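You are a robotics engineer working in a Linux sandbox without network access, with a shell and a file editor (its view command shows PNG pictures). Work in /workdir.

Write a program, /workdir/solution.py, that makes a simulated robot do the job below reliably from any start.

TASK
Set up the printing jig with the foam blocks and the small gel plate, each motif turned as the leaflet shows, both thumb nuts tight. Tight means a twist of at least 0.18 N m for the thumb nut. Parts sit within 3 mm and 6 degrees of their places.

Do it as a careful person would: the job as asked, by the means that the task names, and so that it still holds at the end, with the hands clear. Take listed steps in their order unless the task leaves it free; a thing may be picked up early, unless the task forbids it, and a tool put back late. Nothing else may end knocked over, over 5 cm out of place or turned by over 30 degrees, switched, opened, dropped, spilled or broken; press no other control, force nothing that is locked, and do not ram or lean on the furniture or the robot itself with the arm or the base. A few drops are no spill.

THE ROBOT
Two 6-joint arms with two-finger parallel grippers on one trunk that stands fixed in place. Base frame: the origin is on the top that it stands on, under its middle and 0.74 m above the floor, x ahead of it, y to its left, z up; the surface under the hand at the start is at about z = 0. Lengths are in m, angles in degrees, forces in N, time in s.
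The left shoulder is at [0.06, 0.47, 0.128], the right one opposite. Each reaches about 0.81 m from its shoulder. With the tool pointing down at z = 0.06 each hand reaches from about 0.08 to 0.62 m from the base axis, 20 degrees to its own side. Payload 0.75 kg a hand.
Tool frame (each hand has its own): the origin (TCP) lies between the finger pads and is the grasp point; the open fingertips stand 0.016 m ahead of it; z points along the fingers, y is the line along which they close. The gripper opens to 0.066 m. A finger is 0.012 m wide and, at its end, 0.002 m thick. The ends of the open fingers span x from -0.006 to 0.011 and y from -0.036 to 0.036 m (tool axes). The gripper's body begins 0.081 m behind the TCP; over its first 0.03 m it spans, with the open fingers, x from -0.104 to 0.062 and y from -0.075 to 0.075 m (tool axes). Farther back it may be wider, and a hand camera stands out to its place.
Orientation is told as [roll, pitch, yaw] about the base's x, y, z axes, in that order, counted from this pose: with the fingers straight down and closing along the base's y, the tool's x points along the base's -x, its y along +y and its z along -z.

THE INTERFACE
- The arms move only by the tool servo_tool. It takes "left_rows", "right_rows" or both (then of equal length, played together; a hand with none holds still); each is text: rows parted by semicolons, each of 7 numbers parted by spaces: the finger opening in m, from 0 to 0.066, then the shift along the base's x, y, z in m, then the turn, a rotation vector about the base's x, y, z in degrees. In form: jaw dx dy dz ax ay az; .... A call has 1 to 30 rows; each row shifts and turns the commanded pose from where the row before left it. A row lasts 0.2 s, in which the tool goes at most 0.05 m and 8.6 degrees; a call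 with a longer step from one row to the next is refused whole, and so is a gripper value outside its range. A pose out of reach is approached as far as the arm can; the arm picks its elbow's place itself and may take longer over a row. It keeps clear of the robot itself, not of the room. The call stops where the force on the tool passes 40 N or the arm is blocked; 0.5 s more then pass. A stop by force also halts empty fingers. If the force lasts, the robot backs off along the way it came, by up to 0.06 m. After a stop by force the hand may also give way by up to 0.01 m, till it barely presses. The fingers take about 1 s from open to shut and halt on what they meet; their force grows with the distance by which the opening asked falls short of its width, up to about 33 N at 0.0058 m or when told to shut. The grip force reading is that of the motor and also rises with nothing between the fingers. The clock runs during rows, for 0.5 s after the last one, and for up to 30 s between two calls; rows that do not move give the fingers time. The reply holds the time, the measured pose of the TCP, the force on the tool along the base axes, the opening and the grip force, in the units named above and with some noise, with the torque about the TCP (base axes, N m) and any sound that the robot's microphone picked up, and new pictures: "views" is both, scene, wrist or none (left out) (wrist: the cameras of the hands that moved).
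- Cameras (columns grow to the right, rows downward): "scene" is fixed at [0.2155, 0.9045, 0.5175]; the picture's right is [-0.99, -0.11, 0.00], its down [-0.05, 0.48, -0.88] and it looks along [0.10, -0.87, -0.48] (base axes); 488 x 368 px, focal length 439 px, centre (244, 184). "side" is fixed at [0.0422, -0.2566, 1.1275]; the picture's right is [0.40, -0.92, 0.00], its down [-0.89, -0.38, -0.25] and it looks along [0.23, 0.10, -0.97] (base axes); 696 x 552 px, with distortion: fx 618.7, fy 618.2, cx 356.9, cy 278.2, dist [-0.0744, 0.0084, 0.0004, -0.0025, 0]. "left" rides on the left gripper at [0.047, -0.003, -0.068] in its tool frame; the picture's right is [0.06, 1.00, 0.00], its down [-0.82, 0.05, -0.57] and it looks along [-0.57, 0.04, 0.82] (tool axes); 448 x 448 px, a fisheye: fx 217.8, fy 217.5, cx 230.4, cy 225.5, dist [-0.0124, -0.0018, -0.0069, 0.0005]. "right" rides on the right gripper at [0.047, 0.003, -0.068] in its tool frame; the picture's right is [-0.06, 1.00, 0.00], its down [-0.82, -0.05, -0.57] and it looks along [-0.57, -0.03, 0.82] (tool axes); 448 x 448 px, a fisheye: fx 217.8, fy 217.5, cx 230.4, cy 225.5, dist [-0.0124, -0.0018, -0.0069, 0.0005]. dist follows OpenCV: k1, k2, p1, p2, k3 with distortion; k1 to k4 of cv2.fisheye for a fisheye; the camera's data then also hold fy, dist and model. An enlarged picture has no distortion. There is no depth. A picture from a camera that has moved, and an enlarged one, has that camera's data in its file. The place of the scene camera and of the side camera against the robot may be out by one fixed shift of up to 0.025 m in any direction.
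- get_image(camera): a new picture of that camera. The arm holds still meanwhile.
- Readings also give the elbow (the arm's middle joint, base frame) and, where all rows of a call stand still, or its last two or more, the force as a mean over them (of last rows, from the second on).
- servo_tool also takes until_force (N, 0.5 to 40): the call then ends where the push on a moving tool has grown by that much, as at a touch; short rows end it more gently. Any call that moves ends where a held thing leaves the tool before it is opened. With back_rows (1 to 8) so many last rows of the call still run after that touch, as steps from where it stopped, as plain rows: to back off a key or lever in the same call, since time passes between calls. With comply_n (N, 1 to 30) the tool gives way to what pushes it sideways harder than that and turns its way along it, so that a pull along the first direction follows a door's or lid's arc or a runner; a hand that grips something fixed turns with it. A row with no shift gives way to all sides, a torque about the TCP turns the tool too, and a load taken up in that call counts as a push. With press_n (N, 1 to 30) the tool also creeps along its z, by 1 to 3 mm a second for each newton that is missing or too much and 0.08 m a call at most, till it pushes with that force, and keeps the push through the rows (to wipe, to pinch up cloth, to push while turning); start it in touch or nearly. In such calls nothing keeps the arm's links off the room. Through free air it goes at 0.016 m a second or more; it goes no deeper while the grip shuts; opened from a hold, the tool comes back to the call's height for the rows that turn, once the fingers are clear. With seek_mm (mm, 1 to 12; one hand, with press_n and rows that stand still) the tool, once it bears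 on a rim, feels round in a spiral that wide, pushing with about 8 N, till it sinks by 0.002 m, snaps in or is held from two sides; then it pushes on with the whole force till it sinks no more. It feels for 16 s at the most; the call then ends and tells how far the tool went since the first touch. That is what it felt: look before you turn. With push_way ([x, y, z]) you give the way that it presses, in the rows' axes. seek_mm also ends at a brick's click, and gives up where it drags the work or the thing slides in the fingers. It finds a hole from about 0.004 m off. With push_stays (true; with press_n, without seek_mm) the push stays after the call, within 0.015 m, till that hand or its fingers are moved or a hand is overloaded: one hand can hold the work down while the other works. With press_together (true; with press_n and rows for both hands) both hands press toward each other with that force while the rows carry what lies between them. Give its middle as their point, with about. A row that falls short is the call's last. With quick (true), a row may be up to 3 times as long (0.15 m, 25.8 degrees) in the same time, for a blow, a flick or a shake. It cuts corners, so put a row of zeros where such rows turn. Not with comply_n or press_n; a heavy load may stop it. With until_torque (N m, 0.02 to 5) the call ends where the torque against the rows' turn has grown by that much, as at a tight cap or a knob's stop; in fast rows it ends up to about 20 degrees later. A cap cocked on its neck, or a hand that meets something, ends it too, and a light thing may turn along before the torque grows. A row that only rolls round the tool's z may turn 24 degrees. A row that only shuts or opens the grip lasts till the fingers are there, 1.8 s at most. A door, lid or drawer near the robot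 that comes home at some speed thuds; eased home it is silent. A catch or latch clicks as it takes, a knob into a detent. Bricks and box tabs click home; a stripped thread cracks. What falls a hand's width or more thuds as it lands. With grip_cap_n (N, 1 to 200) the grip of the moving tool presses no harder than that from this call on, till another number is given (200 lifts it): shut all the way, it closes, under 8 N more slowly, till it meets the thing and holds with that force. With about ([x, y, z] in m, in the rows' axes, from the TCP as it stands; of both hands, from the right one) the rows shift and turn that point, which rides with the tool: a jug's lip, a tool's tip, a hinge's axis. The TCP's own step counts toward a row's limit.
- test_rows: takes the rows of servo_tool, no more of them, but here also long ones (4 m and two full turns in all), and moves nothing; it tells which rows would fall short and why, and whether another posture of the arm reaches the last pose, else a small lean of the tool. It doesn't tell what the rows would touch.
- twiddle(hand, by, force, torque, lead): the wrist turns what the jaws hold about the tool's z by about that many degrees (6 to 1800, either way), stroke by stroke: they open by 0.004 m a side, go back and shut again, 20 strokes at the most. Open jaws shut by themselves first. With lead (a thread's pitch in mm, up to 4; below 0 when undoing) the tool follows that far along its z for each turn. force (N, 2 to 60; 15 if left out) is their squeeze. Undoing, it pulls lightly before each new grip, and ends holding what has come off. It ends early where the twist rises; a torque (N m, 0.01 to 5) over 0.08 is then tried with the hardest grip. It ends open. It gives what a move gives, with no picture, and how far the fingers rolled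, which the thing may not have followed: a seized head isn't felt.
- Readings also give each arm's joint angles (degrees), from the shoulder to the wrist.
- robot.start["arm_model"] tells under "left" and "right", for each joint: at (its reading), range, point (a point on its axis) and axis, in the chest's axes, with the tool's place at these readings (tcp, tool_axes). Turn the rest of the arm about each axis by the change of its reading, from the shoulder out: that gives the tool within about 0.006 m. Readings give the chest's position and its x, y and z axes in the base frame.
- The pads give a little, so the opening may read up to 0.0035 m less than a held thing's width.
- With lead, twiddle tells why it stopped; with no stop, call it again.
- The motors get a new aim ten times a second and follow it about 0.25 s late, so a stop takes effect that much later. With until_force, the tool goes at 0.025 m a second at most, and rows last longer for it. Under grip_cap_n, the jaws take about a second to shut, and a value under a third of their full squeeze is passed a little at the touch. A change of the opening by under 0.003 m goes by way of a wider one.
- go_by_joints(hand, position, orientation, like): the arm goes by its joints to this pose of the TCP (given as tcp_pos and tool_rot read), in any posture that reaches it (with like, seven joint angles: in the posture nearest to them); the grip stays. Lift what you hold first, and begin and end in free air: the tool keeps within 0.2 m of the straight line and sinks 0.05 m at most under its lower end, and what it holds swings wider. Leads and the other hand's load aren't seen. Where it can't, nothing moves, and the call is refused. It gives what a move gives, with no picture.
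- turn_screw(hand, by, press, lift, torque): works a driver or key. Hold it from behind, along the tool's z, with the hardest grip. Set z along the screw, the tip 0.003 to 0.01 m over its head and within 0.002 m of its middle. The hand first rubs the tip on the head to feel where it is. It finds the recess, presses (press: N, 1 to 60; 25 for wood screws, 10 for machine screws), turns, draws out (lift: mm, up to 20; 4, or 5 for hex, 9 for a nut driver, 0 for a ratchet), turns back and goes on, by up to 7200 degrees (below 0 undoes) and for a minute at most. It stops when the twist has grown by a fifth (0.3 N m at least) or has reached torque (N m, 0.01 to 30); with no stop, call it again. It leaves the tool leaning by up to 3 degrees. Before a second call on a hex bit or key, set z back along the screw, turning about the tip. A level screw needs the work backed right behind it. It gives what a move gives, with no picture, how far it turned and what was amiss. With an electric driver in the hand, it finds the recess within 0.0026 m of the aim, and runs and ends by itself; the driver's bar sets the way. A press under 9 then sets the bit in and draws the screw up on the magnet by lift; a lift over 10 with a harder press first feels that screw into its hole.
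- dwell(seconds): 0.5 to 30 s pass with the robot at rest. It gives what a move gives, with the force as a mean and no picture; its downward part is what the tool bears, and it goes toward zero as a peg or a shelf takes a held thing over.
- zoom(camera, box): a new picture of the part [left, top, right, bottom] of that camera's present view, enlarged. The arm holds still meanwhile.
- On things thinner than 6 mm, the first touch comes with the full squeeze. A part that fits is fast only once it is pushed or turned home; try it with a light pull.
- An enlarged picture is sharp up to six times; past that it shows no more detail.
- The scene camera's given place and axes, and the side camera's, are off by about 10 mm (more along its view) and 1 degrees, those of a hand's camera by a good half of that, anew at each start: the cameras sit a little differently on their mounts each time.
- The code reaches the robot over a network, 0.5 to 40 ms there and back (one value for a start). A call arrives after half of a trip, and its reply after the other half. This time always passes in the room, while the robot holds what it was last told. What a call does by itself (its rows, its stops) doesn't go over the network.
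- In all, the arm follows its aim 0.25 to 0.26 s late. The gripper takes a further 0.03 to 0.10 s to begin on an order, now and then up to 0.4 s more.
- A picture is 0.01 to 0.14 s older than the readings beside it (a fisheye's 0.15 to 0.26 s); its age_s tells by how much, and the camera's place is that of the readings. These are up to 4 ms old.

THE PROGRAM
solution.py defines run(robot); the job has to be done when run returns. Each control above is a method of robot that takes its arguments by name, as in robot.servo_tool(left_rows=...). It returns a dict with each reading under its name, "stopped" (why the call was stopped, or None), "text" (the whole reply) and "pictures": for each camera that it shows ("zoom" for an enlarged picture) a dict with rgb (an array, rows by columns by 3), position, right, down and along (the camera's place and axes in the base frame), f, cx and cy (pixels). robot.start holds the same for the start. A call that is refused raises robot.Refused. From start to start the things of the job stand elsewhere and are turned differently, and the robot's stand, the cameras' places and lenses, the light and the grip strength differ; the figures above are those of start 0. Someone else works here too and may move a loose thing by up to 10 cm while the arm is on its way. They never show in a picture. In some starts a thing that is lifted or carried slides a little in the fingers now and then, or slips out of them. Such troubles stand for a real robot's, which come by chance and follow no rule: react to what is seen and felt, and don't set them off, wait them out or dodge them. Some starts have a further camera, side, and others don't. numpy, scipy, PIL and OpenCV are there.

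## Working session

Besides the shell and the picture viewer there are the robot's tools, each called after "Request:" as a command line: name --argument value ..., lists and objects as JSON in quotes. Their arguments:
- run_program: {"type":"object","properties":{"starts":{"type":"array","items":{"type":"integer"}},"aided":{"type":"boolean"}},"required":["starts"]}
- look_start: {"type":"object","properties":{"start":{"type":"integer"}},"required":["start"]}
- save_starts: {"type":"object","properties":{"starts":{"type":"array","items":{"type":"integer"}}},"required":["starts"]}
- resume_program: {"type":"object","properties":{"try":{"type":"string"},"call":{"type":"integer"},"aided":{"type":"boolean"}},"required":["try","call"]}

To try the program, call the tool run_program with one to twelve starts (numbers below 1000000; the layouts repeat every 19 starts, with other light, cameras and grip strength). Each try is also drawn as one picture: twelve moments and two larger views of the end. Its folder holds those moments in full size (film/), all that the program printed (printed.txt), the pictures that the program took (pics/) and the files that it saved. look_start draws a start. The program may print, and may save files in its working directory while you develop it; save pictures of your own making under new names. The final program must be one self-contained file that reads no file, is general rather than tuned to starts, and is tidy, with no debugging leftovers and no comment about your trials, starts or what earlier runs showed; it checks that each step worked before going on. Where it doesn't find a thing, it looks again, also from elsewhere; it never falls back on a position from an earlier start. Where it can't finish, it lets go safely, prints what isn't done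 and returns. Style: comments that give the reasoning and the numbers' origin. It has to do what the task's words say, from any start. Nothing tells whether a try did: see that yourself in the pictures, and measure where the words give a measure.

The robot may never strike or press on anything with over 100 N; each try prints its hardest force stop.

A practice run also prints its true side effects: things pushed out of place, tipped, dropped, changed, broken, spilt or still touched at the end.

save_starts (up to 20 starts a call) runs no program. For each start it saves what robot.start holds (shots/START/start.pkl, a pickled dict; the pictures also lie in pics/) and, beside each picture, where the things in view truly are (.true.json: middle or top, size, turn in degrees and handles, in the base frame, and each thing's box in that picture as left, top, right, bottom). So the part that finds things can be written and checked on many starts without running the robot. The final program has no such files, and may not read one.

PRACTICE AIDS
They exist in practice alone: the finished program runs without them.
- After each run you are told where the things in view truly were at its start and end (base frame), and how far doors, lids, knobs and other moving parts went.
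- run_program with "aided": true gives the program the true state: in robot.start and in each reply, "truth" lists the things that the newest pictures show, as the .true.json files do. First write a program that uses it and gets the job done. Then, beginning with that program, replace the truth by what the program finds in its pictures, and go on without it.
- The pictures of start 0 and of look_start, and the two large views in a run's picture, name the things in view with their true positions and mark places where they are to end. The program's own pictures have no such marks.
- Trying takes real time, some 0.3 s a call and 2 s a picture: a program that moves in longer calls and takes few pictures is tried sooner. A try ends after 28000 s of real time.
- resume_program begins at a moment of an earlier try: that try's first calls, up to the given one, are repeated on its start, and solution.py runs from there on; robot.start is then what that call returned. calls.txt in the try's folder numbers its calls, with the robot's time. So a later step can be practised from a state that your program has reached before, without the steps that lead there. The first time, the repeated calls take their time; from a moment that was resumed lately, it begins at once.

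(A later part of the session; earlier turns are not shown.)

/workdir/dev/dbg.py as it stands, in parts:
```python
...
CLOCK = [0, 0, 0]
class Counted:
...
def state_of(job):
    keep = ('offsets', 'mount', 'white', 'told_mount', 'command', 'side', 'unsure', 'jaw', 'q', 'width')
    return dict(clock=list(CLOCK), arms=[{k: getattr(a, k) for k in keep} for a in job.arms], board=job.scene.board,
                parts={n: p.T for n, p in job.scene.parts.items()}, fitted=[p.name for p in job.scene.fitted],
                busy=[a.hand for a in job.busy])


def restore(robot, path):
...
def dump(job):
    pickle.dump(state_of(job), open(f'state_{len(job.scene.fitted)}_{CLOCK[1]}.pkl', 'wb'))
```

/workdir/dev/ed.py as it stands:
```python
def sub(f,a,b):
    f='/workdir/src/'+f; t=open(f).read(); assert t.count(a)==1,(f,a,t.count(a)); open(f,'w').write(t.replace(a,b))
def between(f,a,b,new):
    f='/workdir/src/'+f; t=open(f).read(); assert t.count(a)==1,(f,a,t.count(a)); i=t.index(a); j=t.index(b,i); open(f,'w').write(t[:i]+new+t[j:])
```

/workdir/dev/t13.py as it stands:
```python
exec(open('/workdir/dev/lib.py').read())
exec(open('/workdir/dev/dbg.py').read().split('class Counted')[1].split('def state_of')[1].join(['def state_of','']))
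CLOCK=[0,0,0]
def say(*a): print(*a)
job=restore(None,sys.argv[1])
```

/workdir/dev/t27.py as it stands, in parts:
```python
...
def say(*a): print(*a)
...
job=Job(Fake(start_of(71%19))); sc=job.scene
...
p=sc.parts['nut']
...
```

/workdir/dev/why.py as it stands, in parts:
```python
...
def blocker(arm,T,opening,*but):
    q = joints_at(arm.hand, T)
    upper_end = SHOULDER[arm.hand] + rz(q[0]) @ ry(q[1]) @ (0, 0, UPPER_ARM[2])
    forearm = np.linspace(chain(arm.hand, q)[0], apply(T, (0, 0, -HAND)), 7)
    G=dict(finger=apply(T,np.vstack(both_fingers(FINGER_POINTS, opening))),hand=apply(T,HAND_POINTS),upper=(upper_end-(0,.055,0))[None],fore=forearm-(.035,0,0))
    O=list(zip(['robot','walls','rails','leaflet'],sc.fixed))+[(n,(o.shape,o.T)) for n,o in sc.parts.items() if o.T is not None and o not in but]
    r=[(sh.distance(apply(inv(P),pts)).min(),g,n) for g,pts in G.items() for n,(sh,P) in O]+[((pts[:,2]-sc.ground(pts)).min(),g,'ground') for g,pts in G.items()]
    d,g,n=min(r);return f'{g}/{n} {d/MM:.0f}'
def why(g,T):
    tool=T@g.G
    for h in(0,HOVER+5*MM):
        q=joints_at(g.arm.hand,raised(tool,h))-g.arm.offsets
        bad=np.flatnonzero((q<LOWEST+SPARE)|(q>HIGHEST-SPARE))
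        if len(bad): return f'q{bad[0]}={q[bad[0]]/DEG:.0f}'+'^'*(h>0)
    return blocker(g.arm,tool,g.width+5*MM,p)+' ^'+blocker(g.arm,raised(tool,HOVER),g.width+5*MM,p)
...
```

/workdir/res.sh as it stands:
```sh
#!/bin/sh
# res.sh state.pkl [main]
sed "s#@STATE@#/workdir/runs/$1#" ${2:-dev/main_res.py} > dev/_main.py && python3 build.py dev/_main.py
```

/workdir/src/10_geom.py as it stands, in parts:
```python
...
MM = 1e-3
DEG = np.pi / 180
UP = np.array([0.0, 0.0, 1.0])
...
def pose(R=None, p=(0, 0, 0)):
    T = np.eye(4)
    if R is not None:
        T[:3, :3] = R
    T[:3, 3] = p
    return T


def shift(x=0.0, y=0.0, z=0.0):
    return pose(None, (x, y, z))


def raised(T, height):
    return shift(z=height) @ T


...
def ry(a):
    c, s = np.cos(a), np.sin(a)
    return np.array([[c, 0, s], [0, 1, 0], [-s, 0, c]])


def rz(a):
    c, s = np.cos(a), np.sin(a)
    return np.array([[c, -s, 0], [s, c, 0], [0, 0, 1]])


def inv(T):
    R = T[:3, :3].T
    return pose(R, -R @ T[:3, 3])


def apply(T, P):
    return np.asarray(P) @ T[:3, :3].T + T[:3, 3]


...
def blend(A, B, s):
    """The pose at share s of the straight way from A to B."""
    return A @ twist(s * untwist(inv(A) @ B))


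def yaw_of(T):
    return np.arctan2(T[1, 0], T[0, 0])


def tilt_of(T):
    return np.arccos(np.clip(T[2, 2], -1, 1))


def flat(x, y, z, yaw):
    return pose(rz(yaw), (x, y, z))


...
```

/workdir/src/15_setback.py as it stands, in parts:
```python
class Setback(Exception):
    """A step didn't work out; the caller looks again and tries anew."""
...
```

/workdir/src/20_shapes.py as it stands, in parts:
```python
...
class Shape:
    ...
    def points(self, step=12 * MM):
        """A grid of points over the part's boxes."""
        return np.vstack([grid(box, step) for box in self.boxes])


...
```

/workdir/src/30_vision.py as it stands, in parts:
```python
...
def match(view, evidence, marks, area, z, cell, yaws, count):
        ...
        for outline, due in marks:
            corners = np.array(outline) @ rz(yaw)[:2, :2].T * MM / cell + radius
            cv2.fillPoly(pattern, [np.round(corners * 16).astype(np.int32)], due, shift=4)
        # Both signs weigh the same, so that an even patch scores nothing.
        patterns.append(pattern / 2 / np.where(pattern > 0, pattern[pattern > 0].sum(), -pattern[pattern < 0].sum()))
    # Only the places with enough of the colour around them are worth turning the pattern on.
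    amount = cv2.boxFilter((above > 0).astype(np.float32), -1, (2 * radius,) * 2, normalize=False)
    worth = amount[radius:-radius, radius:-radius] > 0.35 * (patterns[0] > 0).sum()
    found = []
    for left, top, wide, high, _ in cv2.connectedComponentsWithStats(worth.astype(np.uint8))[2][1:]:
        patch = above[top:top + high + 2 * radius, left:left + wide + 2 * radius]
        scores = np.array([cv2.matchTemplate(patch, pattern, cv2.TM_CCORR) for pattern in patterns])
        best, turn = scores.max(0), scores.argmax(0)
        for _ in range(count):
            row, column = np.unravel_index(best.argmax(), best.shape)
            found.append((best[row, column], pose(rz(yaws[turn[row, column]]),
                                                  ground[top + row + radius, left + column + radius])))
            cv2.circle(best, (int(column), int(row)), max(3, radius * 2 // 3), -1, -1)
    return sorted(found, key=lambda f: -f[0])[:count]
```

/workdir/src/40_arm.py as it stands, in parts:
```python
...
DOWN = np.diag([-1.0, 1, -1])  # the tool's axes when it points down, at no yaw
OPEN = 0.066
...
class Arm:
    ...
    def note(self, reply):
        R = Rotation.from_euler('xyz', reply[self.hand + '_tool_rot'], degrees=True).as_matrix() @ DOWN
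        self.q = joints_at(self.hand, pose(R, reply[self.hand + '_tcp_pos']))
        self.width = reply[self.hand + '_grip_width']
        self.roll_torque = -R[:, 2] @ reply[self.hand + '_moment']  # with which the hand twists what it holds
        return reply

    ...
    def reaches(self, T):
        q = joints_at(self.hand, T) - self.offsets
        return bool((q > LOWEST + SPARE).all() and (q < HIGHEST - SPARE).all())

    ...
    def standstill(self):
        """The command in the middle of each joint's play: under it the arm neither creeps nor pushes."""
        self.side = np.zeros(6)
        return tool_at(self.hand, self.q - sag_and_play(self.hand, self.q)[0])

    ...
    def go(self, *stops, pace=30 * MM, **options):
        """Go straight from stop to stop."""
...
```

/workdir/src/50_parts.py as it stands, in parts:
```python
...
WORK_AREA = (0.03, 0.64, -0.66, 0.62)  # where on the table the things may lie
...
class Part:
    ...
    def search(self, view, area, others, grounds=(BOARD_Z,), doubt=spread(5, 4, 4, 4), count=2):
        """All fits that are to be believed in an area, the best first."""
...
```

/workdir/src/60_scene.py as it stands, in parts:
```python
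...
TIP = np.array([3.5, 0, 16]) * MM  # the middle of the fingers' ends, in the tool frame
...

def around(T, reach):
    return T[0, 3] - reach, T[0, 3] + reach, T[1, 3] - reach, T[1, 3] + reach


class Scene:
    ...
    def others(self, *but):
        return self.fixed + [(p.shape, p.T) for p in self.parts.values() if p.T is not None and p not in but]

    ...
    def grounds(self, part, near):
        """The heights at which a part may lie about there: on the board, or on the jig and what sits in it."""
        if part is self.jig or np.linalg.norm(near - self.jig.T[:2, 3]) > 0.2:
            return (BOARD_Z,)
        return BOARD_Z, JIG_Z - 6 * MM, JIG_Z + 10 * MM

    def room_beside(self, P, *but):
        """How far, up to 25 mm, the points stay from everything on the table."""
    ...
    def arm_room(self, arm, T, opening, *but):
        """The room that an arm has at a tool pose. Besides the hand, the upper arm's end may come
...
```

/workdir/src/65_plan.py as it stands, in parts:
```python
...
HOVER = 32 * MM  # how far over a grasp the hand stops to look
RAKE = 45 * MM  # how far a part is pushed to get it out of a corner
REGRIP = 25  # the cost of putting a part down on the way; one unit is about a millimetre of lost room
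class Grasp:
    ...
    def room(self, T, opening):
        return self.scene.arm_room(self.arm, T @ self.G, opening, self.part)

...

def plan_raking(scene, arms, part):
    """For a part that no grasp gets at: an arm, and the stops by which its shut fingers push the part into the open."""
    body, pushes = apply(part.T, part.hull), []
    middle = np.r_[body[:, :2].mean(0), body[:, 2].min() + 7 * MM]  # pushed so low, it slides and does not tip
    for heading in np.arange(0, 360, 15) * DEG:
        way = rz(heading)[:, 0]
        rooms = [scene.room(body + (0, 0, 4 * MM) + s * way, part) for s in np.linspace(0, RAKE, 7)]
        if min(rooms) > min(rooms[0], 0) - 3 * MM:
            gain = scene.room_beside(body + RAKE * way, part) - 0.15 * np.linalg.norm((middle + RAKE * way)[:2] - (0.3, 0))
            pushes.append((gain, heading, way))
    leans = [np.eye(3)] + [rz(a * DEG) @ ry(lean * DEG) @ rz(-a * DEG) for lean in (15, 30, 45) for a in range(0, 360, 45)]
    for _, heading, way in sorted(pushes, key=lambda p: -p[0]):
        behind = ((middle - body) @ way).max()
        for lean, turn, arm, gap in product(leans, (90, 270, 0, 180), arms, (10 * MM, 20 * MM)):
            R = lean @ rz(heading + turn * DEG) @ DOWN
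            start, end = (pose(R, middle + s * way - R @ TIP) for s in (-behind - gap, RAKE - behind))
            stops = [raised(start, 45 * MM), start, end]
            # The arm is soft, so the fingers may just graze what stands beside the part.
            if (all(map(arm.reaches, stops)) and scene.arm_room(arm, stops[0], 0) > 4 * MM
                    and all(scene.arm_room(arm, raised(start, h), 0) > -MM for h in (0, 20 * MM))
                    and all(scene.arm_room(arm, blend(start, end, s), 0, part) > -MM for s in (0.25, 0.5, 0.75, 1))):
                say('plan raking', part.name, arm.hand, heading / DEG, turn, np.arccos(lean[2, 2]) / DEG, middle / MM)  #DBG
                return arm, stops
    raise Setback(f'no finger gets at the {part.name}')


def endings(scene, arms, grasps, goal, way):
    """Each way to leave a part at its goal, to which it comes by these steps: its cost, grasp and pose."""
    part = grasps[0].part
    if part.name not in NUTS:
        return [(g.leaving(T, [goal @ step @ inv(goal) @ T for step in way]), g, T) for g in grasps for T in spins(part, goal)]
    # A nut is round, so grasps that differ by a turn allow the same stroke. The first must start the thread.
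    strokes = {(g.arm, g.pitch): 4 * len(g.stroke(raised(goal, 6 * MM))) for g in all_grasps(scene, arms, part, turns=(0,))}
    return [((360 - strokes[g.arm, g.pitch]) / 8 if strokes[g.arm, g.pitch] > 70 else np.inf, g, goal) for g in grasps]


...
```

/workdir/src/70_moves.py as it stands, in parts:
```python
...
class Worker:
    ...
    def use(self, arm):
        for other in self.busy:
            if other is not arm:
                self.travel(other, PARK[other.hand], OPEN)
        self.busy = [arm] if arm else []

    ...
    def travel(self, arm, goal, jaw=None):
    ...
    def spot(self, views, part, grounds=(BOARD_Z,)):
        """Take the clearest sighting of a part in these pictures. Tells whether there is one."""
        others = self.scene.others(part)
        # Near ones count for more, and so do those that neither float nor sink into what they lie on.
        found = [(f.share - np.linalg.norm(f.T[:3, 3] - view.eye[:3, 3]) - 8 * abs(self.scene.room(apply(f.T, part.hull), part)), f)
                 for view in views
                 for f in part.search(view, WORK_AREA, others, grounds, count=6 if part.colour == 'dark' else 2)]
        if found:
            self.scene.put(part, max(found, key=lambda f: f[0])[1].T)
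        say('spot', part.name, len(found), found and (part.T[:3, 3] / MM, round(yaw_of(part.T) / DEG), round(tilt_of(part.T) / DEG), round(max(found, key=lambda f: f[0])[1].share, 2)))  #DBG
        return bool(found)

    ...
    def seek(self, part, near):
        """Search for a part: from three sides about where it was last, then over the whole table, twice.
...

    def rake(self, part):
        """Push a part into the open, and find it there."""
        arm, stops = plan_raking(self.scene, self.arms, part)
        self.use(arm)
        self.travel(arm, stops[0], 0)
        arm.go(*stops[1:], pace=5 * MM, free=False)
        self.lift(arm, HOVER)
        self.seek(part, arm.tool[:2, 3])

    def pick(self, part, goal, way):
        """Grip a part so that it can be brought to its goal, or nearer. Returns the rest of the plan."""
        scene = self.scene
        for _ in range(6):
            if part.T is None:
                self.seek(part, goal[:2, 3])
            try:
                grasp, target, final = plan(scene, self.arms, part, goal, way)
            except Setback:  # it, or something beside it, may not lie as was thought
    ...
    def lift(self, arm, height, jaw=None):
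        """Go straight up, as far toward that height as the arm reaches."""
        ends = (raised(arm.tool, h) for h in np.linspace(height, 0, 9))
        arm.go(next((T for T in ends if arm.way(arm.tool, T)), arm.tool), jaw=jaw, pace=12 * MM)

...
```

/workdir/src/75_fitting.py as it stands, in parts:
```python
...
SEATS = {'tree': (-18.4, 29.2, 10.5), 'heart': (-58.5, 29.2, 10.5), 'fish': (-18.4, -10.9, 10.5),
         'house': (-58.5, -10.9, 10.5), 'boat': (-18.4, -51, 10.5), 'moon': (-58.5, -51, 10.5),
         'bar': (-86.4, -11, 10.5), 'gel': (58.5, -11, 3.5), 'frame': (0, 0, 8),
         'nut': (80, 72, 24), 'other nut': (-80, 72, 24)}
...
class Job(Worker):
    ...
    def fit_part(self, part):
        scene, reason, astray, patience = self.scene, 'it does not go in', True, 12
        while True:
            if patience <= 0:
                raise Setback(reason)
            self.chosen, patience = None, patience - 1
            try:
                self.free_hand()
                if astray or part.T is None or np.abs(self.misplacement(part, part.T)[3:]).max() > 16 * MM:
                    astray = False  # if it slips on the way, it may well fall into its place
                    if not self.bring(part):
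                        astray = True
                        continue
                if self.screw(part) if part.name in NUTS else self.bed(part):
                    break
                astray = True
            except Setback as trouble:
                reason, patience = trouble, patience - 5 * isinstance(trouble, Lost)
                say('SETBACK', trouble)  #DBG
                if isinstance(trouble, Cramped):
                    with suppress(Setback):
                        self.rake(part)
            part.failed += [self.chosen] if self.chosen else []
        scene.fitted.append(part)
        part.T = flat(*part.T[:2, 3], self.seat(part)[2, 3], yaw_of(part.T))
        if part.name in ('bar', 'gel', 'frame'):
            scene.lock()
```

```bash
cd /workdir && cat > dev/t28.py <<'E'
src=open('/workdir/dev/t27.py').read().split("for v in V:\n")[0]; exec(src)
print(sc.jig.T[:3,3]/MM,yaw_of(sc.jig.T)/DEG)
exec(open('/workdir/dev/why.py').read().split("p=sc.parts[sys.argv[2]]\n")[1].split("def why")[0])
for call in (270,278):
    v=[v for v in V if v.call==call][0]
    for f in p.search(v,WORK_AREA,sc.others(p),sc.grounds(p,np.array([.5,-.04])),count=6): print('  fit',f.T[:3,3]/MM,tilt_of(f.T)/DEG,f.share,f.seen,sc.room(apply(f.T,p.hull),p)/MM)
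    job.spot([v],p,sc.grounds(p,np.array([.5,-.04])))
    body=apply(p.T,p.hull);middle = np.r_[body[:, :2].mean(0), body[:, 2].min() + 7 * MM]
    leans = [np.eye(3)] + [rz(a * DEG) @ ry(lean * DEG) @ rz(-a * DEG) for lean in (15, 30, 45) for a in range(0, 360, 45)]
    for heading in np.arange(0,360,15)*DEG:
        way=rz(heading)[:,0]
        rooms = [sc.room(body + (0, 0, 4 * MM) + s * way, p) for s in np.linspace(0, RAKE, 7)]
        if min(rooms) > min(rooms[0], 0) - 3 * MM:
            behind = ((middle - body) @ way).max();best=[]
            for lean, turn, arm, gap in product(leans, (90, 270, 0, 180), job.arms, (10 * MM, 20 * MM)):
                R = lean @ rz(heading + turn * DEG) @ DOWN
                start, end = (pose(R, middle + s * way - R @ TIP) for s in (-behind - gap, RAKE - behind))
                if all(map(arm.reaches,[raised(start, 45 * MM), start, end])):
                    r=[sc.arm_room(arm,raised(start,h),0) for h in (0,.02,.045)]+[sc.arm_room(arm, blend(start, end, s), 0, p) for s in (0.25, 0.5, 0.75, 1)]
                    best.append((min(r),np.array(r)/MM,arm.hand,turn,lean[:,2],gap,blocker(arm,start,0)))
            print(heading/DEG,np.array(rooms)/MM,len(best),best and max(best,key=lambda b:b[0])[1:])
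E
python3 dev/t28.py
```

```text
[47 103s p22] board [468.   2.]
[383.31  -1.41  28.2 ] -70.20281696327213
  fit [502.79 -42.19  22.04] 174.92759549143526 0.7579824384408481 35 -3.487865770938486
  fit [508.23 -41.89   7.72] 173.013144596722 0.7194874150910767 38 -1.3598650134435675
spot nut 2 (array([502.79, -42.19,  22.04]), 0, 175, np.float64(0.76))
59.99999999999999 [-2.99 -0.73  4.99  7.13  4.1   1.06 -1.97] 66 (array([-3.74,  6.63, 25.  , -3.71, -1.97,  0.07,  0.27]), 'right', 270, array([-0.35, -0.35,  0.87]), 0.01, 'finger/jig -4')
75.0 [-2.99 -1.78  2.1   6.38  9.95  8.38  6.81] 62 (array([-3.59,  9.95, 25.  , -3.48, -2.25,  1.74,  8.43]), 'right', 90, array([-0.18, -0.18,  0.97]), 0.01, 'finger/jig -4')
90.0 [-2.99 -2.99 -1.02  1.16  3.7   6.24  8.78] 65 (array([-3.22, 10.02, 25.  , -3.22, -1.91, -1.4 , -2.24]), 'right', 0, array([-0.5 ,  0.  ,  0.87]), 0.01, 'finger/jig -3')
105.0 [-2.99 -2.98 -2.97 -2.96 -2.95 -2.93 -2.3 ] 60 (array([-1.35, 11.11, 25.  , -2.06, -0.7 ,  0.66,  1.7 ]), 'right', 0, array([-0.18, -0.18,  0.97]), 0.02, 'finger/jig -1')
119.99999999999999 [-2.99 -3.12 -3.76 -3.74 -3.73 -3.76 -3.74] 62 (array([ 2.52, 13.88, 25.  ,  0.34, -1.97, -2.56, -3.02]), 'right', 0, array([-0.18, -0.18,  0.97]), 0.01, 'finger/jig 3')
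135.0 [-2.99 -3.77 -3.8  -3.77 -3.75 -3.73 -3.71] 54 (array([ 1.22, 14.42, 25.  , -0.93, -3.24, -3.28, -3.34]), 'right', 180, array([-0.35, -0.35,  0.87]), 0.01, 'finger/jig 1')
150.0 [-2.99 -3.77 -3.79 -3.76 -3.74 -3.71 -3.68] 60 (array([-0.45, 11.31, 25.  ,  1.92, -2.34, -3.74, -3.8 ]), 'right', 180, array([-0.35, -0.35,  0.87]), 0.02, 'finger/leaflet -0')
165.0 [-2.99 -3.81 -3.78 -3.76 -3.73 -3.7  -3.67] 57 (array([-3.2 ,  8.56, 23.25,  1.63, -2.99, -3.81, -3.83]), 'right', 0, array([-0.35, -0.35,  0.87]), 0.02, 'finger/leaflet -3')
210.0 [-2.99 -3.82 -3.79 -3.77 -3.75 -3.72 -3.97] 63 (array([-2.  ,  9.76, 24.45,  1.72, -3.68, -3.77, -3.77]), 'right', 90, array([-0.35, -0.35,  0.87]), 0.01, 'hand/leaflet -2')
225.0 [-2.99 -3.82 -3.8  -3.79 -3.77 -3.75 -3.66] 63 (array([-2.33,  4.63, 25.  , -2.52, -2.6 , -3.4 , -3.38]), 'left', 0, array([-0.35,  0.35,  0.87]), 0.02, 'hand/jig -2')
239.99999999999997 [-2.99 -3.83 -3.82 -3.8  -3.79 -3.78 -3.77] 68 (array([ 0.05, 16.38, 25.  , -1.89, -3.28, -3.75, -3.74]), 'right', 90, array([-0.35, -0.35,  0.87]), 0.01, 'hand/jig 0')
255.0 [-2.99 -3.79 -3.83 -3.83 -3.82 -3.82 -3.81] 64 (array([-0.29, 18.79, 25.  , -0.45, -3.42, -3.82, -3.66]), 'right', 0, array([-0.35, -0.35,  0.87]), 0.02, 'hand/jig -0')
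270.0 [-2.99 -3.8  -3.8  -3.85 -3.85 -3.85 -2.44] 62 (array([-1.4 , 13.74, 25.  , -1.4 , -3.22, -3.22, -3.21]), 'right', 0, array([-0.5 ,  0.  ,  0.87]), 0.02, 'hand/jig -1')
285.0 [-2.99 -3.   -3.05 -3.3  -3.79 -3.85  0.17] 60 (array([ 1.39, 12.01, 25.  ,  0.24, -0.91, -2.06, -2.05]), 'right', 180, array([-0.18, -0.18,  0.97]), 0.01, 'finger/jig 1')
300.0 [-2.99 -3.01 -3.03 -2.08  0.12  1.06 -1.97] 54 (array([-2.85, 10.43, 25.  , -2.32, -0.95,  1.48,  2.92]), 'right', 180, array([-0.18, -0.18,  0.97]), 0.01, 'finger/jig -3')
  fit [508.23 -42.13   7.58] 172.73779383654716 0.7507432986521756 36 -1.4307968101320567
spot nut 1 (array([508.23, -42.13,   7.58]), 0, 173, np.float64(0.75))
90.0 [-1.42  1.12  3.31  3.31  3.31  3.31  3.31] 60 (array([-4.36, -1.95, 19.72, -3.67, -2.2 , -0.74,  0.76]), 'right', 180, array([-0.18, -0.18,  0.97]), 0.01, 'finger/jig -4')
105.0 [-1.42 -0.79 -0.16  0.46  1.09  1.72  2.35] 59 (array([-3.86,  2.19, 20.58, -3.88, -3.91, -3.88, -2.68]), 'right', 90, array([-0.18, -0.18,  0.97]), 0.02, 'finger/jig -4')
```

```bash
cd /workdir && python3 - <<'E'
exec(open('/workdir/dev/ed.py').read())
between('65_plan.py','def plan_raking(','def endings(','''def plan_raking(scene, arms, part):
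    """For a part that no grasp gets at: an arm, and the stops by which its shut fingers push the part into the open."""
    body, pushes = apply(part.T, part.hull), []
    for heading in np.arange(0, 360, 15) * DEG:
        way = rz(heading)[:, 0]
        rooms = [scene.room(body + 4 * MM * UP + s * way, part) for s in np.linspace(0, RAKE, 7)]
        if min(rooms) > min(rooms[0], 0) - 2 * MM and rooms[-1] > 0:
            end = body + RAKE * way
            pushes.append((0.15 * np.linalg.norm(end.mean(0) - (0.3, 0, 0)) - scene.room_beside(end, part), heading))
    leans = [np.eye(3)] + [rz(a * DEG) @ ry(lean * DEG) @ rz(-a * DEG) for lean in (15, 30, 45) for a in range(0, 360, 45)]
    for _, heading in sorted(pushes)[:8]:
        back = flat(*foot(body), heading)
        back = back @ shift(apply(inv(back), body)[:, 0].min())
        # The fingers begin behind the part, at best in the middle and so low that it does not tip.
        for (aside, height), lean, turn, arm in product(((0, 7), (-6, 11), (6, 11)), leans, (90, 270, 0, 180), arms):
            R = lean @ rz(heading + turn * DEG) @ DOWN
            start, end = (pose(R, apply(back, (s, aside * MM, height * MM)) - R @ TIP) for s in (-12 * MM, RAKE))
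            stops = [raised(start, 45 * MM), start, end]
            # The arm is soft, so the fingers may just graze what stands beside the part.
            if (all(map(arm.reaches, stops)) and scene.arm_room(arm, stops[0], 0) > 4 * MM
                    and all(scene.arm_room(arm, raised(start, h), 0) > -MM for h in (0, 20 * MM))
                    and all(scene.arm_room(arm, blend(start, end, s), 0, part) > -MM for s in (0.25, 0.5, 0.75, 1))):
                say('plan raking', part.name, arm.hand, heading / DEG, turn, aside, lean[:, 2], back[:3, 3] / MM)  #DBG
                return arm, stops
    raise Setback(f'no finger gets at the {part.name}')


''')
sub('60_scene.py','''def around(T, reach):''','''def foot(P):
    """The place under the middle of a body's points."""
    return np.r_[P[:, :2].mean(0), P[:, 2].min()]


def around(T, reach):''')
sub('70_moves.py','''        # Near ones count for more, and so do those that neither float nor sink into what they lie on.
        found = [(f.share - np.linalg.norm(f.T[:3, 3] - view.eye[:3, 3]) - 8 * abs(self.scene.room(apply(f.T, part.hull), part)), f)
                 for view in views
                 for f in part.search(view, WORK_AREA, others, grounds, count=6 if part.colour == 'dark' else 2)]
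''','''        found = []
        for view in views:
            for f in part.search(view, WORK_AREA, others, grounds, count=6 if part.colour == 'dark' else 2):
                # A near sighting counts for more, and one that floats in the air for less.
                floating = self.scene.room(foot(apply(f.T, part.hull))[None], part)
                found.append((f.share - np.linalg.norm(f.T[:3, 3] - view.eye[:3, 3]) - 12 * abs(floating), f))
''')
E
python3 dev/t27.py
```

```text
[47 103s p22] board [468.   2.]
260 right
spot nut 1 (array([508.62, -57.55,  26.2 ]), 0, 46, np.float64(0.71))
    Cramped('no grasp gets at the nut')
plan raking nut right 90.0 0 -6 [-0.18 -0.18  0.97] [508.69 -65.89  10.56]
    [array([511.71, -77.38,  82.66]), array([511.71, -77.38,  37.66]), array([511.71, -20.38,  37.66])]
   0.8s
262 right
spot nut 2 (array([506.33, -43.27,  22.06]), 0, 0, np.float64(0.75))
    Cramped('no grasp gets at the nut')
    Setback('no finger gets at the nut')
   0.6s
266 right
spot nut 2 (array([505.83, -40.02,  17.94]), -121, 41, np.float64(0.79))
    Cramped('no grasp gets at the nut')
    Setback('no finger gets at the nut')
   1.0s
270 right
spot nut 2 (array([508.23, -41.89,   7.72]), 0, 173, np.float64(0.72))
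    Cramped('no grasp gets at the nut')
    Setback('no finger gets at the nut')
   1.2s
274 right
spot nut 2 (array([508.23, -41.9 ,   7.48]), 0, 173, np.float64(0.73))
    Cramped('no grasp gets at the nut')
    Setback('no finger gets at the nut')
   1.2s
278 right
spot nut 1 (array([508.23, -42.13,   7.58]), 0, 173, np.float64(0.75))
    Cramped('no grasp gets at the nut')
    Setback('no finger gets at the nut')
   1.2s
282 right
spot nut 4 (array([502.83, -42.9 ,  22.32]), 0, 173, np.float64(0.78))
    Cramped('no grasp gets at the nut')
plan raking nut right 90.0 180 -6 [-0.18 -0.18  0.97] [502.34 -54.87  20.67]
    [array([505.47, -73.23,  91.48]), array([505.47, -73.23,  46.48]), array([505.47, -16.23,  46.48])]
   1.0s
302 right
spot nut 1 (array([537.54, -56.47,  54.13]), 179, 91, np.float64(0.65))
    Setback('no grasp stands the nut up')
plan raking nut right 119.99999999999999 90 0 [-0.5   0.    0.87] [542.91 -72.28  42.13]
    [array([538.28, -84.42, 106.47]), array([538.28, -84.42,  61.47]), array([509.78, -35.06,  61.47])]
   0.5s
```

```bash
cd /workdir && cp src/65_plan.py dev/plan_push.py && python3 - <<'E'
exec(open('/workdir/dev/ed.py').read())
between('65_plan.py','def plan_raking(','def endings(','''def plan_dragging(scene, arms, part):
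    """For a part that no grasp gets at: an arm, and the poses from and to which the end of its shut fingers,
    set on the part's top, drags it into the open."""
    body, ways = apply(part.T, part.hull), []
    top = np.r_[foot(body)[:2], body[:, 2].max()]
    for way in (DRAG * rz(heading * DEG)[:, 0] for heading in range(0, 360, 15)):
        rooms = [scene.room(body + 4 * MM * UP + s * way, part) for s in np.linspace(0, 1, 7)]
        if min(rooms) > min(rooms[0], 0) - 2 * MM and rooms[-1] > 0:  # best is much room, toward the table's middle
            ways.append((0.15 * np.linalg.norm(top + way - (0.3, 0, 0)) - scene.room_beside(body + way, part), way))
    leans = [np.eye(3)] + [rz(a * DEG) @ ry(lean * DEG) @ rz(-a * DEG) for lean in (15, 30, 45) for a in range(0, 360, 45)]
    for (_, way), lean, turn, arm in product(sorted(ways, key=lambda w: w[0]), leans, range(0, 360, 45), arms):
        R = lean @ rz(turn * DEG) @ DOWN
        poses = [pose(R, top + s * way - R @ TIP) for s in np.linspace(0, 1, 4)]
        if all(arm.reaches(raised(T, h)) and scene.arm_room(arm, raised(T, h), 0, part) > MM for T in poses for h in (0, HOVER)):
            say('plan dragging', part.name, arm.hand, way / MM, turn, lean[:, 2], top / MM)  #DBG
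            return arm, poses[0], poses[-1]
    raise Setback(f'no finger gets at the {part.name}')


''')
sub('65_plan.py','RAKE = 45 * MM  # how far a part is pushed','DRAG = 45 * MM  # how far a part is dragged')
between('70_moves.py','    def rake(self, part):','    def pick(','''    def drag(self, part):
        """Drag a part into the open, and find it there. A command 9 mm under its top presses with about 3 N."""
        arm, start, end = plan_dragging(self.scene, self.arms, part)
        self.use(arm)
        self.travel(arm, raised(start, HOVER), 0)
        arm.go(raised(start, -9 * MM), raised(end, -9 * MM), pace=4 * MM, free=False)
        say('dragged', (arm.tool - end)[:3, 3] / MM)  #DBG
        self.lift(arm, HOVER)
        self.seek(part, apply(end, TIP)[:2])

''')
sub('75_fitting.py','self.rake(part)','self.drag(part)')
E
sed -i 's/try: a,st=plan_raking(sc,job.arms,p); print.*/try: plan_dragging(sc,job.arms,p)/' dev/t27.py; python3 dev/t27.py; cat dev/main_res.py; cat > dev/t29.py <<'E'
src=open('/workdir/dev/t27.py').read().split("for v in V:\n")[0]; exec(src)
exec(open('/workdir/dev/dbg.py').read())
p.T=flat(.508,-.042,.022,0); CLOCK[:]=[711,302,85]
for a in job.arms: a.command=a.standstill(); a.unsure=True
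job.busy=[job.arms[1]]
pickle.dump(state_of(job),open('/workdir/runs/036_start71/state_9_302.pkl','wb'))
E
python3 dev/t29.py; tail -3 runs/036_start71/calls.txt
```

```text
[47 103s p22] board [468.   2.]
260 right
spot nut 1 (array([508.62, -57.55,  26.2 ]), 0, 46, np.float64(0.71))
    Cramped('no grasp gets at the nut')
plan dragging nut right [ 0. 45.  0.] 90 [-0.5   0.    0.87] [508.69 -53.01  34.93]
   0.8s
262 right
spot nut 2 (array([506.33, -43.27,  22.06]), 0, 0, np.float64(0.75))
    Cramped('no grasp gets at the nut')
    Setback('no finger gets at the nut')
   0.7s
266 right
spot nut 2 (array([505.83, -40.02,  17.94]), -121, 41, np.float64(0.79))
    Cramped('no grasp gets at the nut')
plan dragging nut left [-11.65  43.47   0.  ] 0 [-0.35  0.35  0.87] [509.33 -42.15  25.84]
   0.8s
270 right
spot nut 2 (array([508.23, -41.89,   7.72]), 0, 173, np.float64(0.72))
    Cramped('no grasp gets at the nut')
    Setback('no finger gets at the nut')
   1.1s
274 right
spot nut 2 (array([508.23, -41.9 ,   7.48]), 0, 173, np.float64(0.73))
    Cramped('no grasp gets at the nut')
    Setback('no finger gets at the nut')
   1.2s
278 right
spot nut 1 (array([508.23, -42.13,   7.58]), 0, 173, np.float64(0.75))
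    Cramped('no grasp gets at the nut')
    Setback('no finger gets at the nut')
   1.2s
282 right
spot nut 4 (array([502.83, -42.9 ,  22.32]), 0, 173, np.float64(0.78))
    Cramped('no grasp gets at the nut')
plan dragging nut left [ 0. 45.  0.] 0 [-0.35  0.35  0.87] [502.34 -42.36  39.04]
   1.0s
302 right
spot nut 1 (array([537.54, -56.47,  54.13]), 179, 91, np.float64(0.65))
    Setback('no grasp stands the nut up')
plan dragging nut right [-22.5   38.97   0.  ] 0 [-0.5   0.    0.87] [537.4  -62.75  66.39]
   0.5s


def run(robot):
    job = restore(Counted(robot), '@STATE@')
    try:
        for name in SEATS:
            if job.scene.parts[name] not in job.scene.fitted:
                job.fit_part(job.scene.parts[name])
                dump(job)
        job.use(None)
        say('END')
    except Exception:
        say(traceback.format_exc())
        print(traceback.format_exc()[-300:])
[47 103s p22] board [468.   2.]
300 702.6 s get_image
301 711.0 s servo_tool
302 711.0 s get_image
```

```bash
cd /workdir && cat > dev/t28.py <<'E'
src=open('/workdir/dev/t27.py').read().split("for v in V:\n")[0]; exec(src)
exec(open('/workdir/dev/why.py').read().split("p=sc.parts[sys.argv[2]]\n")[1].split("def why")[0])
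for call in (278,):
    v=[v for v in V if v.call==call][0]
    job.spot([v],p,sc.grounds(p,np.array([.5,-.04])))
    body=apply(p.T,p.hull);top = np.r_[foot(body)[:2], body[:, 2].max()];print(top)
    leans = [np.eye(3)] + [rz(a * DEG) @ ry(lean * DEG) @ rz(-a * DEG) for lean in (8,15, 30, 45) for a in range(0, 360, 45)]
    best=[]
    for lean, turn, arm in product(leans, range(0,360,45), job.arms):
        R = lean @ rz(turn * DEG) @ DOWN
        T=pose(R,top-R@TIP)
        if arm.reaches(T):
            best.append((sc.arm_room(arm,T,0,p)/MM,arm.hand,turn,lean[:,2],arm.reaches(raised(T,HOVER)),arm.reaches(shift(0,.045,0)@T),blocker(arm,T,0,p)))
    for b in sorted(best,key=lambda b:-b[0])[:14]: print(b)
E
python3 dev/t28.py
```

```text
[47 103s p22] board [468.   2.]
spot nut 1 (array([508.23, -42.13,   7.58]), 0, 173, np.float64(0.75))
[ 0.51 -0.04  0.02]
(np.float64(-0.3297676665398458), 'left', 0, array([-0.35,  0.35,  0.87]), True, True, 'finger/jig -0')
(np.float64(-0.93022871299437), 'right', 135, array([-0.18, -0.18,  0.97]), True, False, 'finger/jig -1')
(np.float64(-0.9490903050369676), 'right', 90, array([-0.26,  0.  ,  0.97]), False, False, 'finger/jig -1')
(np.float64(-0.9497966313984709), 'right', 270, array([-0.26,  0.  ,  0.97]), True, False, 'finger/jig -1')
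(np.float64(-1.061174124601341), 'right', 0, array([-0.26,  0.  ,  0.97]), False, False, 'finger/jig -1')
(np.float64(-1.2806724375422351), 'right', 90, array([-0.18, -0.18,  0.97]), True, False, 'finger/jig -1')
(np.float64(-1.3291642286412386), 'left', 315, array([-0.35,  0.35,  0.87]), True, True, 'finger/jig -1')
(np.float64(-1.5407840436469853), 'right', 180, array([-0.26,  0.  ,  0.97]), True, False, 'finger/jig -2')
(np.float64(-1.7494373562336218), 'right', 90, array([-0.35, -0.35,  0.87]), True, True, 'finger/jig -2')
(np.float64(-1.7512905849481446), 'right', 0, array([-0.35, -0.35,  0.87]), True, True, 'finger/jig -2')
(np.float64(-1.8614909418619152), 'right', 315, array([-0.26,  0.  ,  0.97]), False, False, 'finger/jig -2')
(np.float64(-1.877632431999593), 'right', 270, array([-0.18, -0.18,  0.97]), True, False, 'finger/jig -2')
(np.float64(-1.9086802377742962), 'right', 45, array([-0.26,  0.  ,  0.97]), False, False, 'finger/jig -2')
(np.float64(-2.0081771213294464), 'right', 0, array([-0.18, -0.18,  0.97]), True, False, 'hand/leaflet -2')
```

```bash
cd /workdir && python3 - <<'E'
exec(open('/workdir/dev/ed.py').read())
between('65_plan.py','''    for (_, way), lean, turn, arm in product(''','''            say('plan dragging''','''    spots = top + np.array([(0, 0, 0), (5, 0, 0), (-5, 0, 0), (0, 5, 0), (0, -5, 0)]) * MM
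    for (_, way), spot, lean, turn, arm in product(sorted(ways, key=lambda w: w[0])[:6], spots, leans, range(0, 360, 45), arms):
        R = lean @ rz(turn * DEG) @ DOWN
        poses = [pose(R, spot + s * way - R @ TIP) for s in np.linspace(0, 1, 4)]
        if all(arm.reaches(raised(T, h)) and scene.arm_room(arm, raised(T, h), 0, part) > 0 for T in poses for h in (0, HOVER)):
''')
sub('65_plan.py','lean[:, 2], top / MM)','lean[:, 2], spot / MM)')
E
python3 dev/t27.py; cat > dev/main_res2.py <<'E'


def run(robot):
    job = restore(Counted(robot), '@STATE@')
    for arm in job.arms:
        arm.note(robot.start)
        arm.command, arm.unsure, arm.jaw = arm.standstill(), True, OPEN
    try:
        for name in SEATS:
            if job.scene.parts[name] not in job.scene.fitted:
                job.fit_part(job.scene.parts[name])
                dump(job)
        job.use(None)
        say('END')
    except Exception:
        say(traceback.format_exc())
        print(traceback.format_exc()[-300:])
E
./res.sh 036_start71/state_9_302.pkl dev/main_res2.py
```

```text
[47 103s p22] board [468.   2.]
260 right
spot nut 1 (array([508.62, -57.55,  26.2 ]), 0, 46, np.float64(0.71))
    Cramped('no grasp gets at the nut')
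plan dragging nut right [ 0. 45.  0.] 0 [-0.5   0.    0.87] [508.69 -53.01  34.93]
   0.8s
262 right
spot nut 2 (array([506.33, -43.27,  22.06]), 0, 0, np.float64(0.75))
    Cramped('no grasp gets at the nut')
plan dragging nut left [ 0. 45.  0.] 0 [-0.35  0.35  0.87] [511.3  -43.24  22.14]
   0.6s
266 right
spot nut 2 (array([505.83, -40.02,  17.94]), -121, 41, np.float64(0.79))
    Cramped('no grasp gets at the nut')
plan dragging nut left [-11.65  43.47   0.  ] 0 [-0.35  0.35  0.87] [509.33 -42.15  25.84]
   0.7s
270 right
spot nut 2 (array([508.23, -41.89,   7.72]), 0, 173, np.float64(0.72))
    Cramped('no grasp gets at the nut')
plan dragging nut left [-11.65  43.47   0.  ] 0 [-0.35  0.35  0.87] [512.71 -41.34  24.46]
   1.1s
274 right
spot nut 2 (array([508.23, -41.9 ,   7.48]), 0, 173, np.float64(0.73))
    Cramped('no grasp gets at the nut')
plan dragging nut left [-11.65  43.47   0.  ] 0 [-0.35  0.35  0.87] [512.71 -41.37  24.2 ]
   1.1s
278 right
spot nut 1 (array([508.23, -42.13,   7.58]), 0, 173, np.float64(0.75))
    Cramped('no grasp gets at the nut')
plan dragging nut left [-11.65  43.47   0.  ] 0 [-0.35  0.35  0.87] [512.7  -41.54  24.34]
   1.1s
282 right
spot nut 4 (array([502.83, -42.9 ,  22.32]), 0, 173, np.float64(0.78))
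    Cramped('no grasp gets at the nut')
plan dragging nut left [ 0. 45.  0.] 0 [-0.35  0.35  0.87] [502.34 -42.36  39.04]
   1.0s
302 right
spot nut 1 (array([537.54, -56.47,  54.13]), 179, 91, np.float64(0.65))
    Setback('no grasp stands the nut up')
plan dragging nut right [-22.5   38.97   0.  ] 0 [-0.5   0.    0.87] [537.4  -62.75  66.39]
   0.5s
2027 lines
```

Request:
resume_program --try "036_start71" --call 302 --aided false

```text
start 71: the program ran to its end; ended at 1004 s after 153 calls; force stops 0; side effects: none; picture: runs/037_start71/film.png
truly, at the start (base frame, m): printing jig middle [0.388, -0.001, 0.025], turned -71.0 degrees; pink heart block middle [0.42, 0.404, 0.017], turned 125.0 degrees; green tree block middle [0.219, 0.095, 0.017], turned 56.0 degrees; yellow house block middle [0.226, -0.023, 0.017], turned 85.0 degrees; blue fish block middle [0.362, 0.314, 0.017], turned -24.0 degrees; purple moon block middle [0.235, 0.308, 0.017], turned -103.0 degrees; orange boat block middle [0.225, 0.23, 0.017], turned 119.0 degrees; black lock bar middle [0.298, 0.349, 0.016], turned 177.0 degrees; small gel plate middle [0.385, 0.509, 0.014], turned 41.0 degrees; red paper frame middle [0.384, -0.26, 0.027], turned -90.0 degrees; thumb nut middle [0.557, -0.244, 0.014], turned 60.0 degrees; thumb nut middle [0.255, -0.41, 0.014], turned 11.0 degrees; white work board middle [0.473, 0.002, 0.007], turned -90.0 degrees; leaflet middle [0.622, 0.002, 0.139], turned -90.0 degrees
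truly, at the end (base frame, m): printing jig middle [0.39, 0.001, 0.025], turned -70.0 degrees; pink heart block middle [0.398, 0.066, 0.029], turned -70.0 degrees; green tree block middle [0.411, 0.029, 0.029], turned -70.0 degrees; yellow house block middle [0.36, 0.052, 0.029], turned -70.0 degrees; blue fish block middle [0.374, 0.015, 0.029], turned -70.0 degrees; purple moon block middle [0.323, 0.039, 0.029], turned -70.0 degrees; orange boat block middle [0.337, 0.001, 0.029], turned -70.0 degrees; black lock bar middle [0.351, 0.079, 0.028], turned 111.0 degrees; small gel plate middle [0.4, -0.057, 0.029], turned -70.0 degrees; red paper frame middle [0.392, 0.001, 0.05], turned -69.0 degrees; thumb nut middle [0.557, -0.244, 0.014], turned 60.0 degrees; thumb nut middle [0.487, -0.045, 0.06], turned 143.0 degrees; white work board middle [0.473, 0.002, 0.007], turned -90.0 degrees; leaflet middle [0.623, 0.003, 0.139], turned -90.0 degrees; folded teal t-shirt middle [0.292, 0.736, 0.03], turned -89.0 degrees; folded teal t-shirt middle [0.298, 0.742, 0.01], turned -91.0 degrees
Traceback (most recent call last):
  File "solution.py", line 1950, in run
    job.fit_part(job.scene.parts[name])
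    ~~~~~~~~~~~~^^^^^^^^^^^^^^^^^^^^^^^
  File "solution.py", line 1917, in fit_part
    raise Setback(reason)
<run_path>.Setback: the nut does not come down on the frame
```

```bash
cd /workdir && cut -c1-200 runs/037_start71/say.txt | head -70
```

```text
[304 716s p86] spot nut 2 (array([499.67, -85.31,  21.66]), 0, 1, np.float64(0.72))
[304 716s p86] SETBACK no grasp gets at the nut
[304 716s p86] plan dragging nut right [-31.82 -31.82   0.  ] 180 [-0.   -0.26  0.97] [499.73 -85.32  21.79]
[306 734s p86] dragged [ 1.86  0.87 -5.77]
[309 741s p87] spot nut 1 (array([495.41, -98.37,  21.17]), 0, 43, np.float64(0.66))
[309 741s p87] plan righting ('right', np.float64(105.39850469279955), 25, 4) 43.46 0 [ 300. -260.   22.]
[311 750s p88]   doubt nut 44 0.71
[311 750s p88] seen nut [-1.02  0.49  0.  ] [-1.22 -1.51 -0.18] tilt 42.45 z 20.01 0.03
[314 756s p88] grip [-1.    0.95 -0.31] width 25.40
[316 762s p89] hold nut 28 0.77 [ 0.09 -0.07  0.  ] [-1.9   1.35  0.46] tip in part [ 2.07 -2.03 -9.2 ] w 25.40
[319 767s p89] plan nut ('right', 0, -10, 8) 60.50 True
[321 773s p90]   doubt nut 44 0.84
[321 773s p90] seen nut [ 0.    0.   -0.02] [ 1.94  2.86 -1.86] tilt 0.00 z 20.14 0.04
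[324 778s p90] grip [ 0.08  0.26 -0.29] width 23.90
[327 787s p91] hold nut 30 0.68 [ 0.02  1.33 -0.  ] [ 1.06  0.78 -0.41] tip in part [ 0.34 -0.79 -7.18] w 23.90
[327 787s p91]   doubt jig 307 0.38
[329 789s p92]   doubt jig 511 0.47
[331 791s p93]   doubt jig 494 0.48
[334 797s p94] hold nut 32 0.76 [0.08 0.85 0.  ] [ 0.16  0.02 -0.2 ] tip in part [ 0.28 -0.82 -6.97] w 23.90
[339 805s p95] spot jig 0 []
[341 810s p96] spot jig 1 (array([385.78,   1.58,  37.06]), -68, 5, np.float64(0.68))
[341 810s p96] SETBACK the jig was not where it had been
[341 810s p96] plan nut ('right', 30, -15, 8) 84.00 True
[343 816s p97]   doubt nut 44 0.07
[345 818s p98] spot nut 1 (array([ 411.81, -229.96,   21.57]), 0, 2, np.float64(0.85))
[345 818s p98] plan nut ('right', 30, -15, 8) 84.00 True
[347 824s p99]   doubt nut 44 0.83
[347 824s p99] seen nut [ 1.54  0.56 -0.05] [-0.68  1.49 -2.1 ] tilt 0.00 z 19.43 0.04
[349 828s p99]   settle [ 1.57 -0.44  0.49]
[351 830s p99] grip [ 0.96 -1.01  0.66] width 24.10
[353 833s p100] hold nut 32 0.76 [-0.57  1.02  0.  ] [ 0.17  1.   -0.05] tip in part [ 1.03 -0.31 -8.55] w 24.10
[353 833s p100]   doubt jig 515 0.47
[355 835s p101]   doubt jig 742 0.58
[357 837s p102]   doubt jig 740 0.59
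[360 843s p103] hold nut 33 0.76 [-0.44  0.72 -0.  ] [ 0.05  0.09 -0.1 ] tip in part [ 1.08 -0.33 -8.45] w 24.10
[365 850s p104] spot jig 0 []
[367 855s p105] spot jig 1 (array([385.78,   1.41,  37.09]), -68, 5, np.float64(0.66))
[367 855s p105] SETBACK the jig was not where it had been
[367 855s p105] plan nut ('right', 60, -15, 8) 89.00 True
[369 862s p106]   doubt nut 44 0.80
[369 862s p106] seen nut [ 0.    0.   -0.04] [ 0.43 -1.64 -2.66] tilt 0.00 z 19.34 0.04
[372 867s p106] grip [-0.76 -0.33 -0.44] width 23.60
[374 870s p107] hold nut 31 0.80 [-1.29  0.34  0.02] [-0.44  0.94  0.46] tip in part [ 1.87  1.63 -7.51] w 23.60
[374 870s p107]   doubt jig 637 0.56
[376 872s p108]   doubt jig 960 0.58
[378 874s p109]   doubt jig 1000 0.57
[381 879s p110] hold nut 31 0.82 [-0.76  0.36  0.02] [ 0.07  0.12 -0.08] tip in part [ 1.84  1.61 -7.4 ] w 23.60
[386 886s p111] spot jig 0 []
[388 891s p112] spot jig 1 (array([385.6 ,   1.48,  36.95]), -68, 6, np.float64(0.67))
[388 891s p112] SETBACK the jig was not where it had been
[388 891s p112] plan nut ('right', 90, -15, 8) 94.00 True
[390 898s p113]   doubt nut 44 0.80
[390 898s p113] seen nut [0.   0.   0.01] [ 1.79 -1.27 -2.21] tilt 0.00 z 19.79 0.04
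[392 902s p113]   settle [0.   1.68 1.19]
[394 904s p113] grip [-0.39 -0.06  0.58] width 24.10
[396 907s p114] hold nut 32 0.74 [-1.17 -0.06 -0.  ] [-0.78  1.71  0.2 ] tip in part [ 0.78  1.   -8.37] w 23.40
[396 907s p114]   doubt jig 665 0.57
[398 909s p115]   doubt jig 1014 0.64
[400 912s p116] hold nut 32 0.68 [-0.76 -0.06 -0.  ] [ 0.02  0.21 -0.13] tip in part [ 0.75  0.91 -8.23] w 23.40
[400 912s p116]   doubt jig 663 0.60
[402 914s p117]   doubt jig 1151 0.64
[404 917s p118] hold nut 34 0.61 [-0.38 -0.09  0.  ] [ 0.01  0.18 -0.1 ] tip in part [ 0.73  0.78 -8.13] w 23.40
[404 917s p118]   doubt jig 639 0.58
[406 920s p119]   doubt jig 961 0.65
[408 922s p120] hold nut 34 0.64 [-0.26 -0.05  0.  ] [-0.06 -0.16  0.09] tip in part [ 0.78  0.97 -8.21] w 23.40
[408 922s p120]   doubt jig 670 0.59
[410 925s p121]   doubt jig 1202 0.64
[411 930s p121]   settle [0.37 0.96 7.37]
[412 931s p121]   settle [0.67 1.26 7.36]
[413 932s p121]   settle [0.81 1.34 7.37]
```

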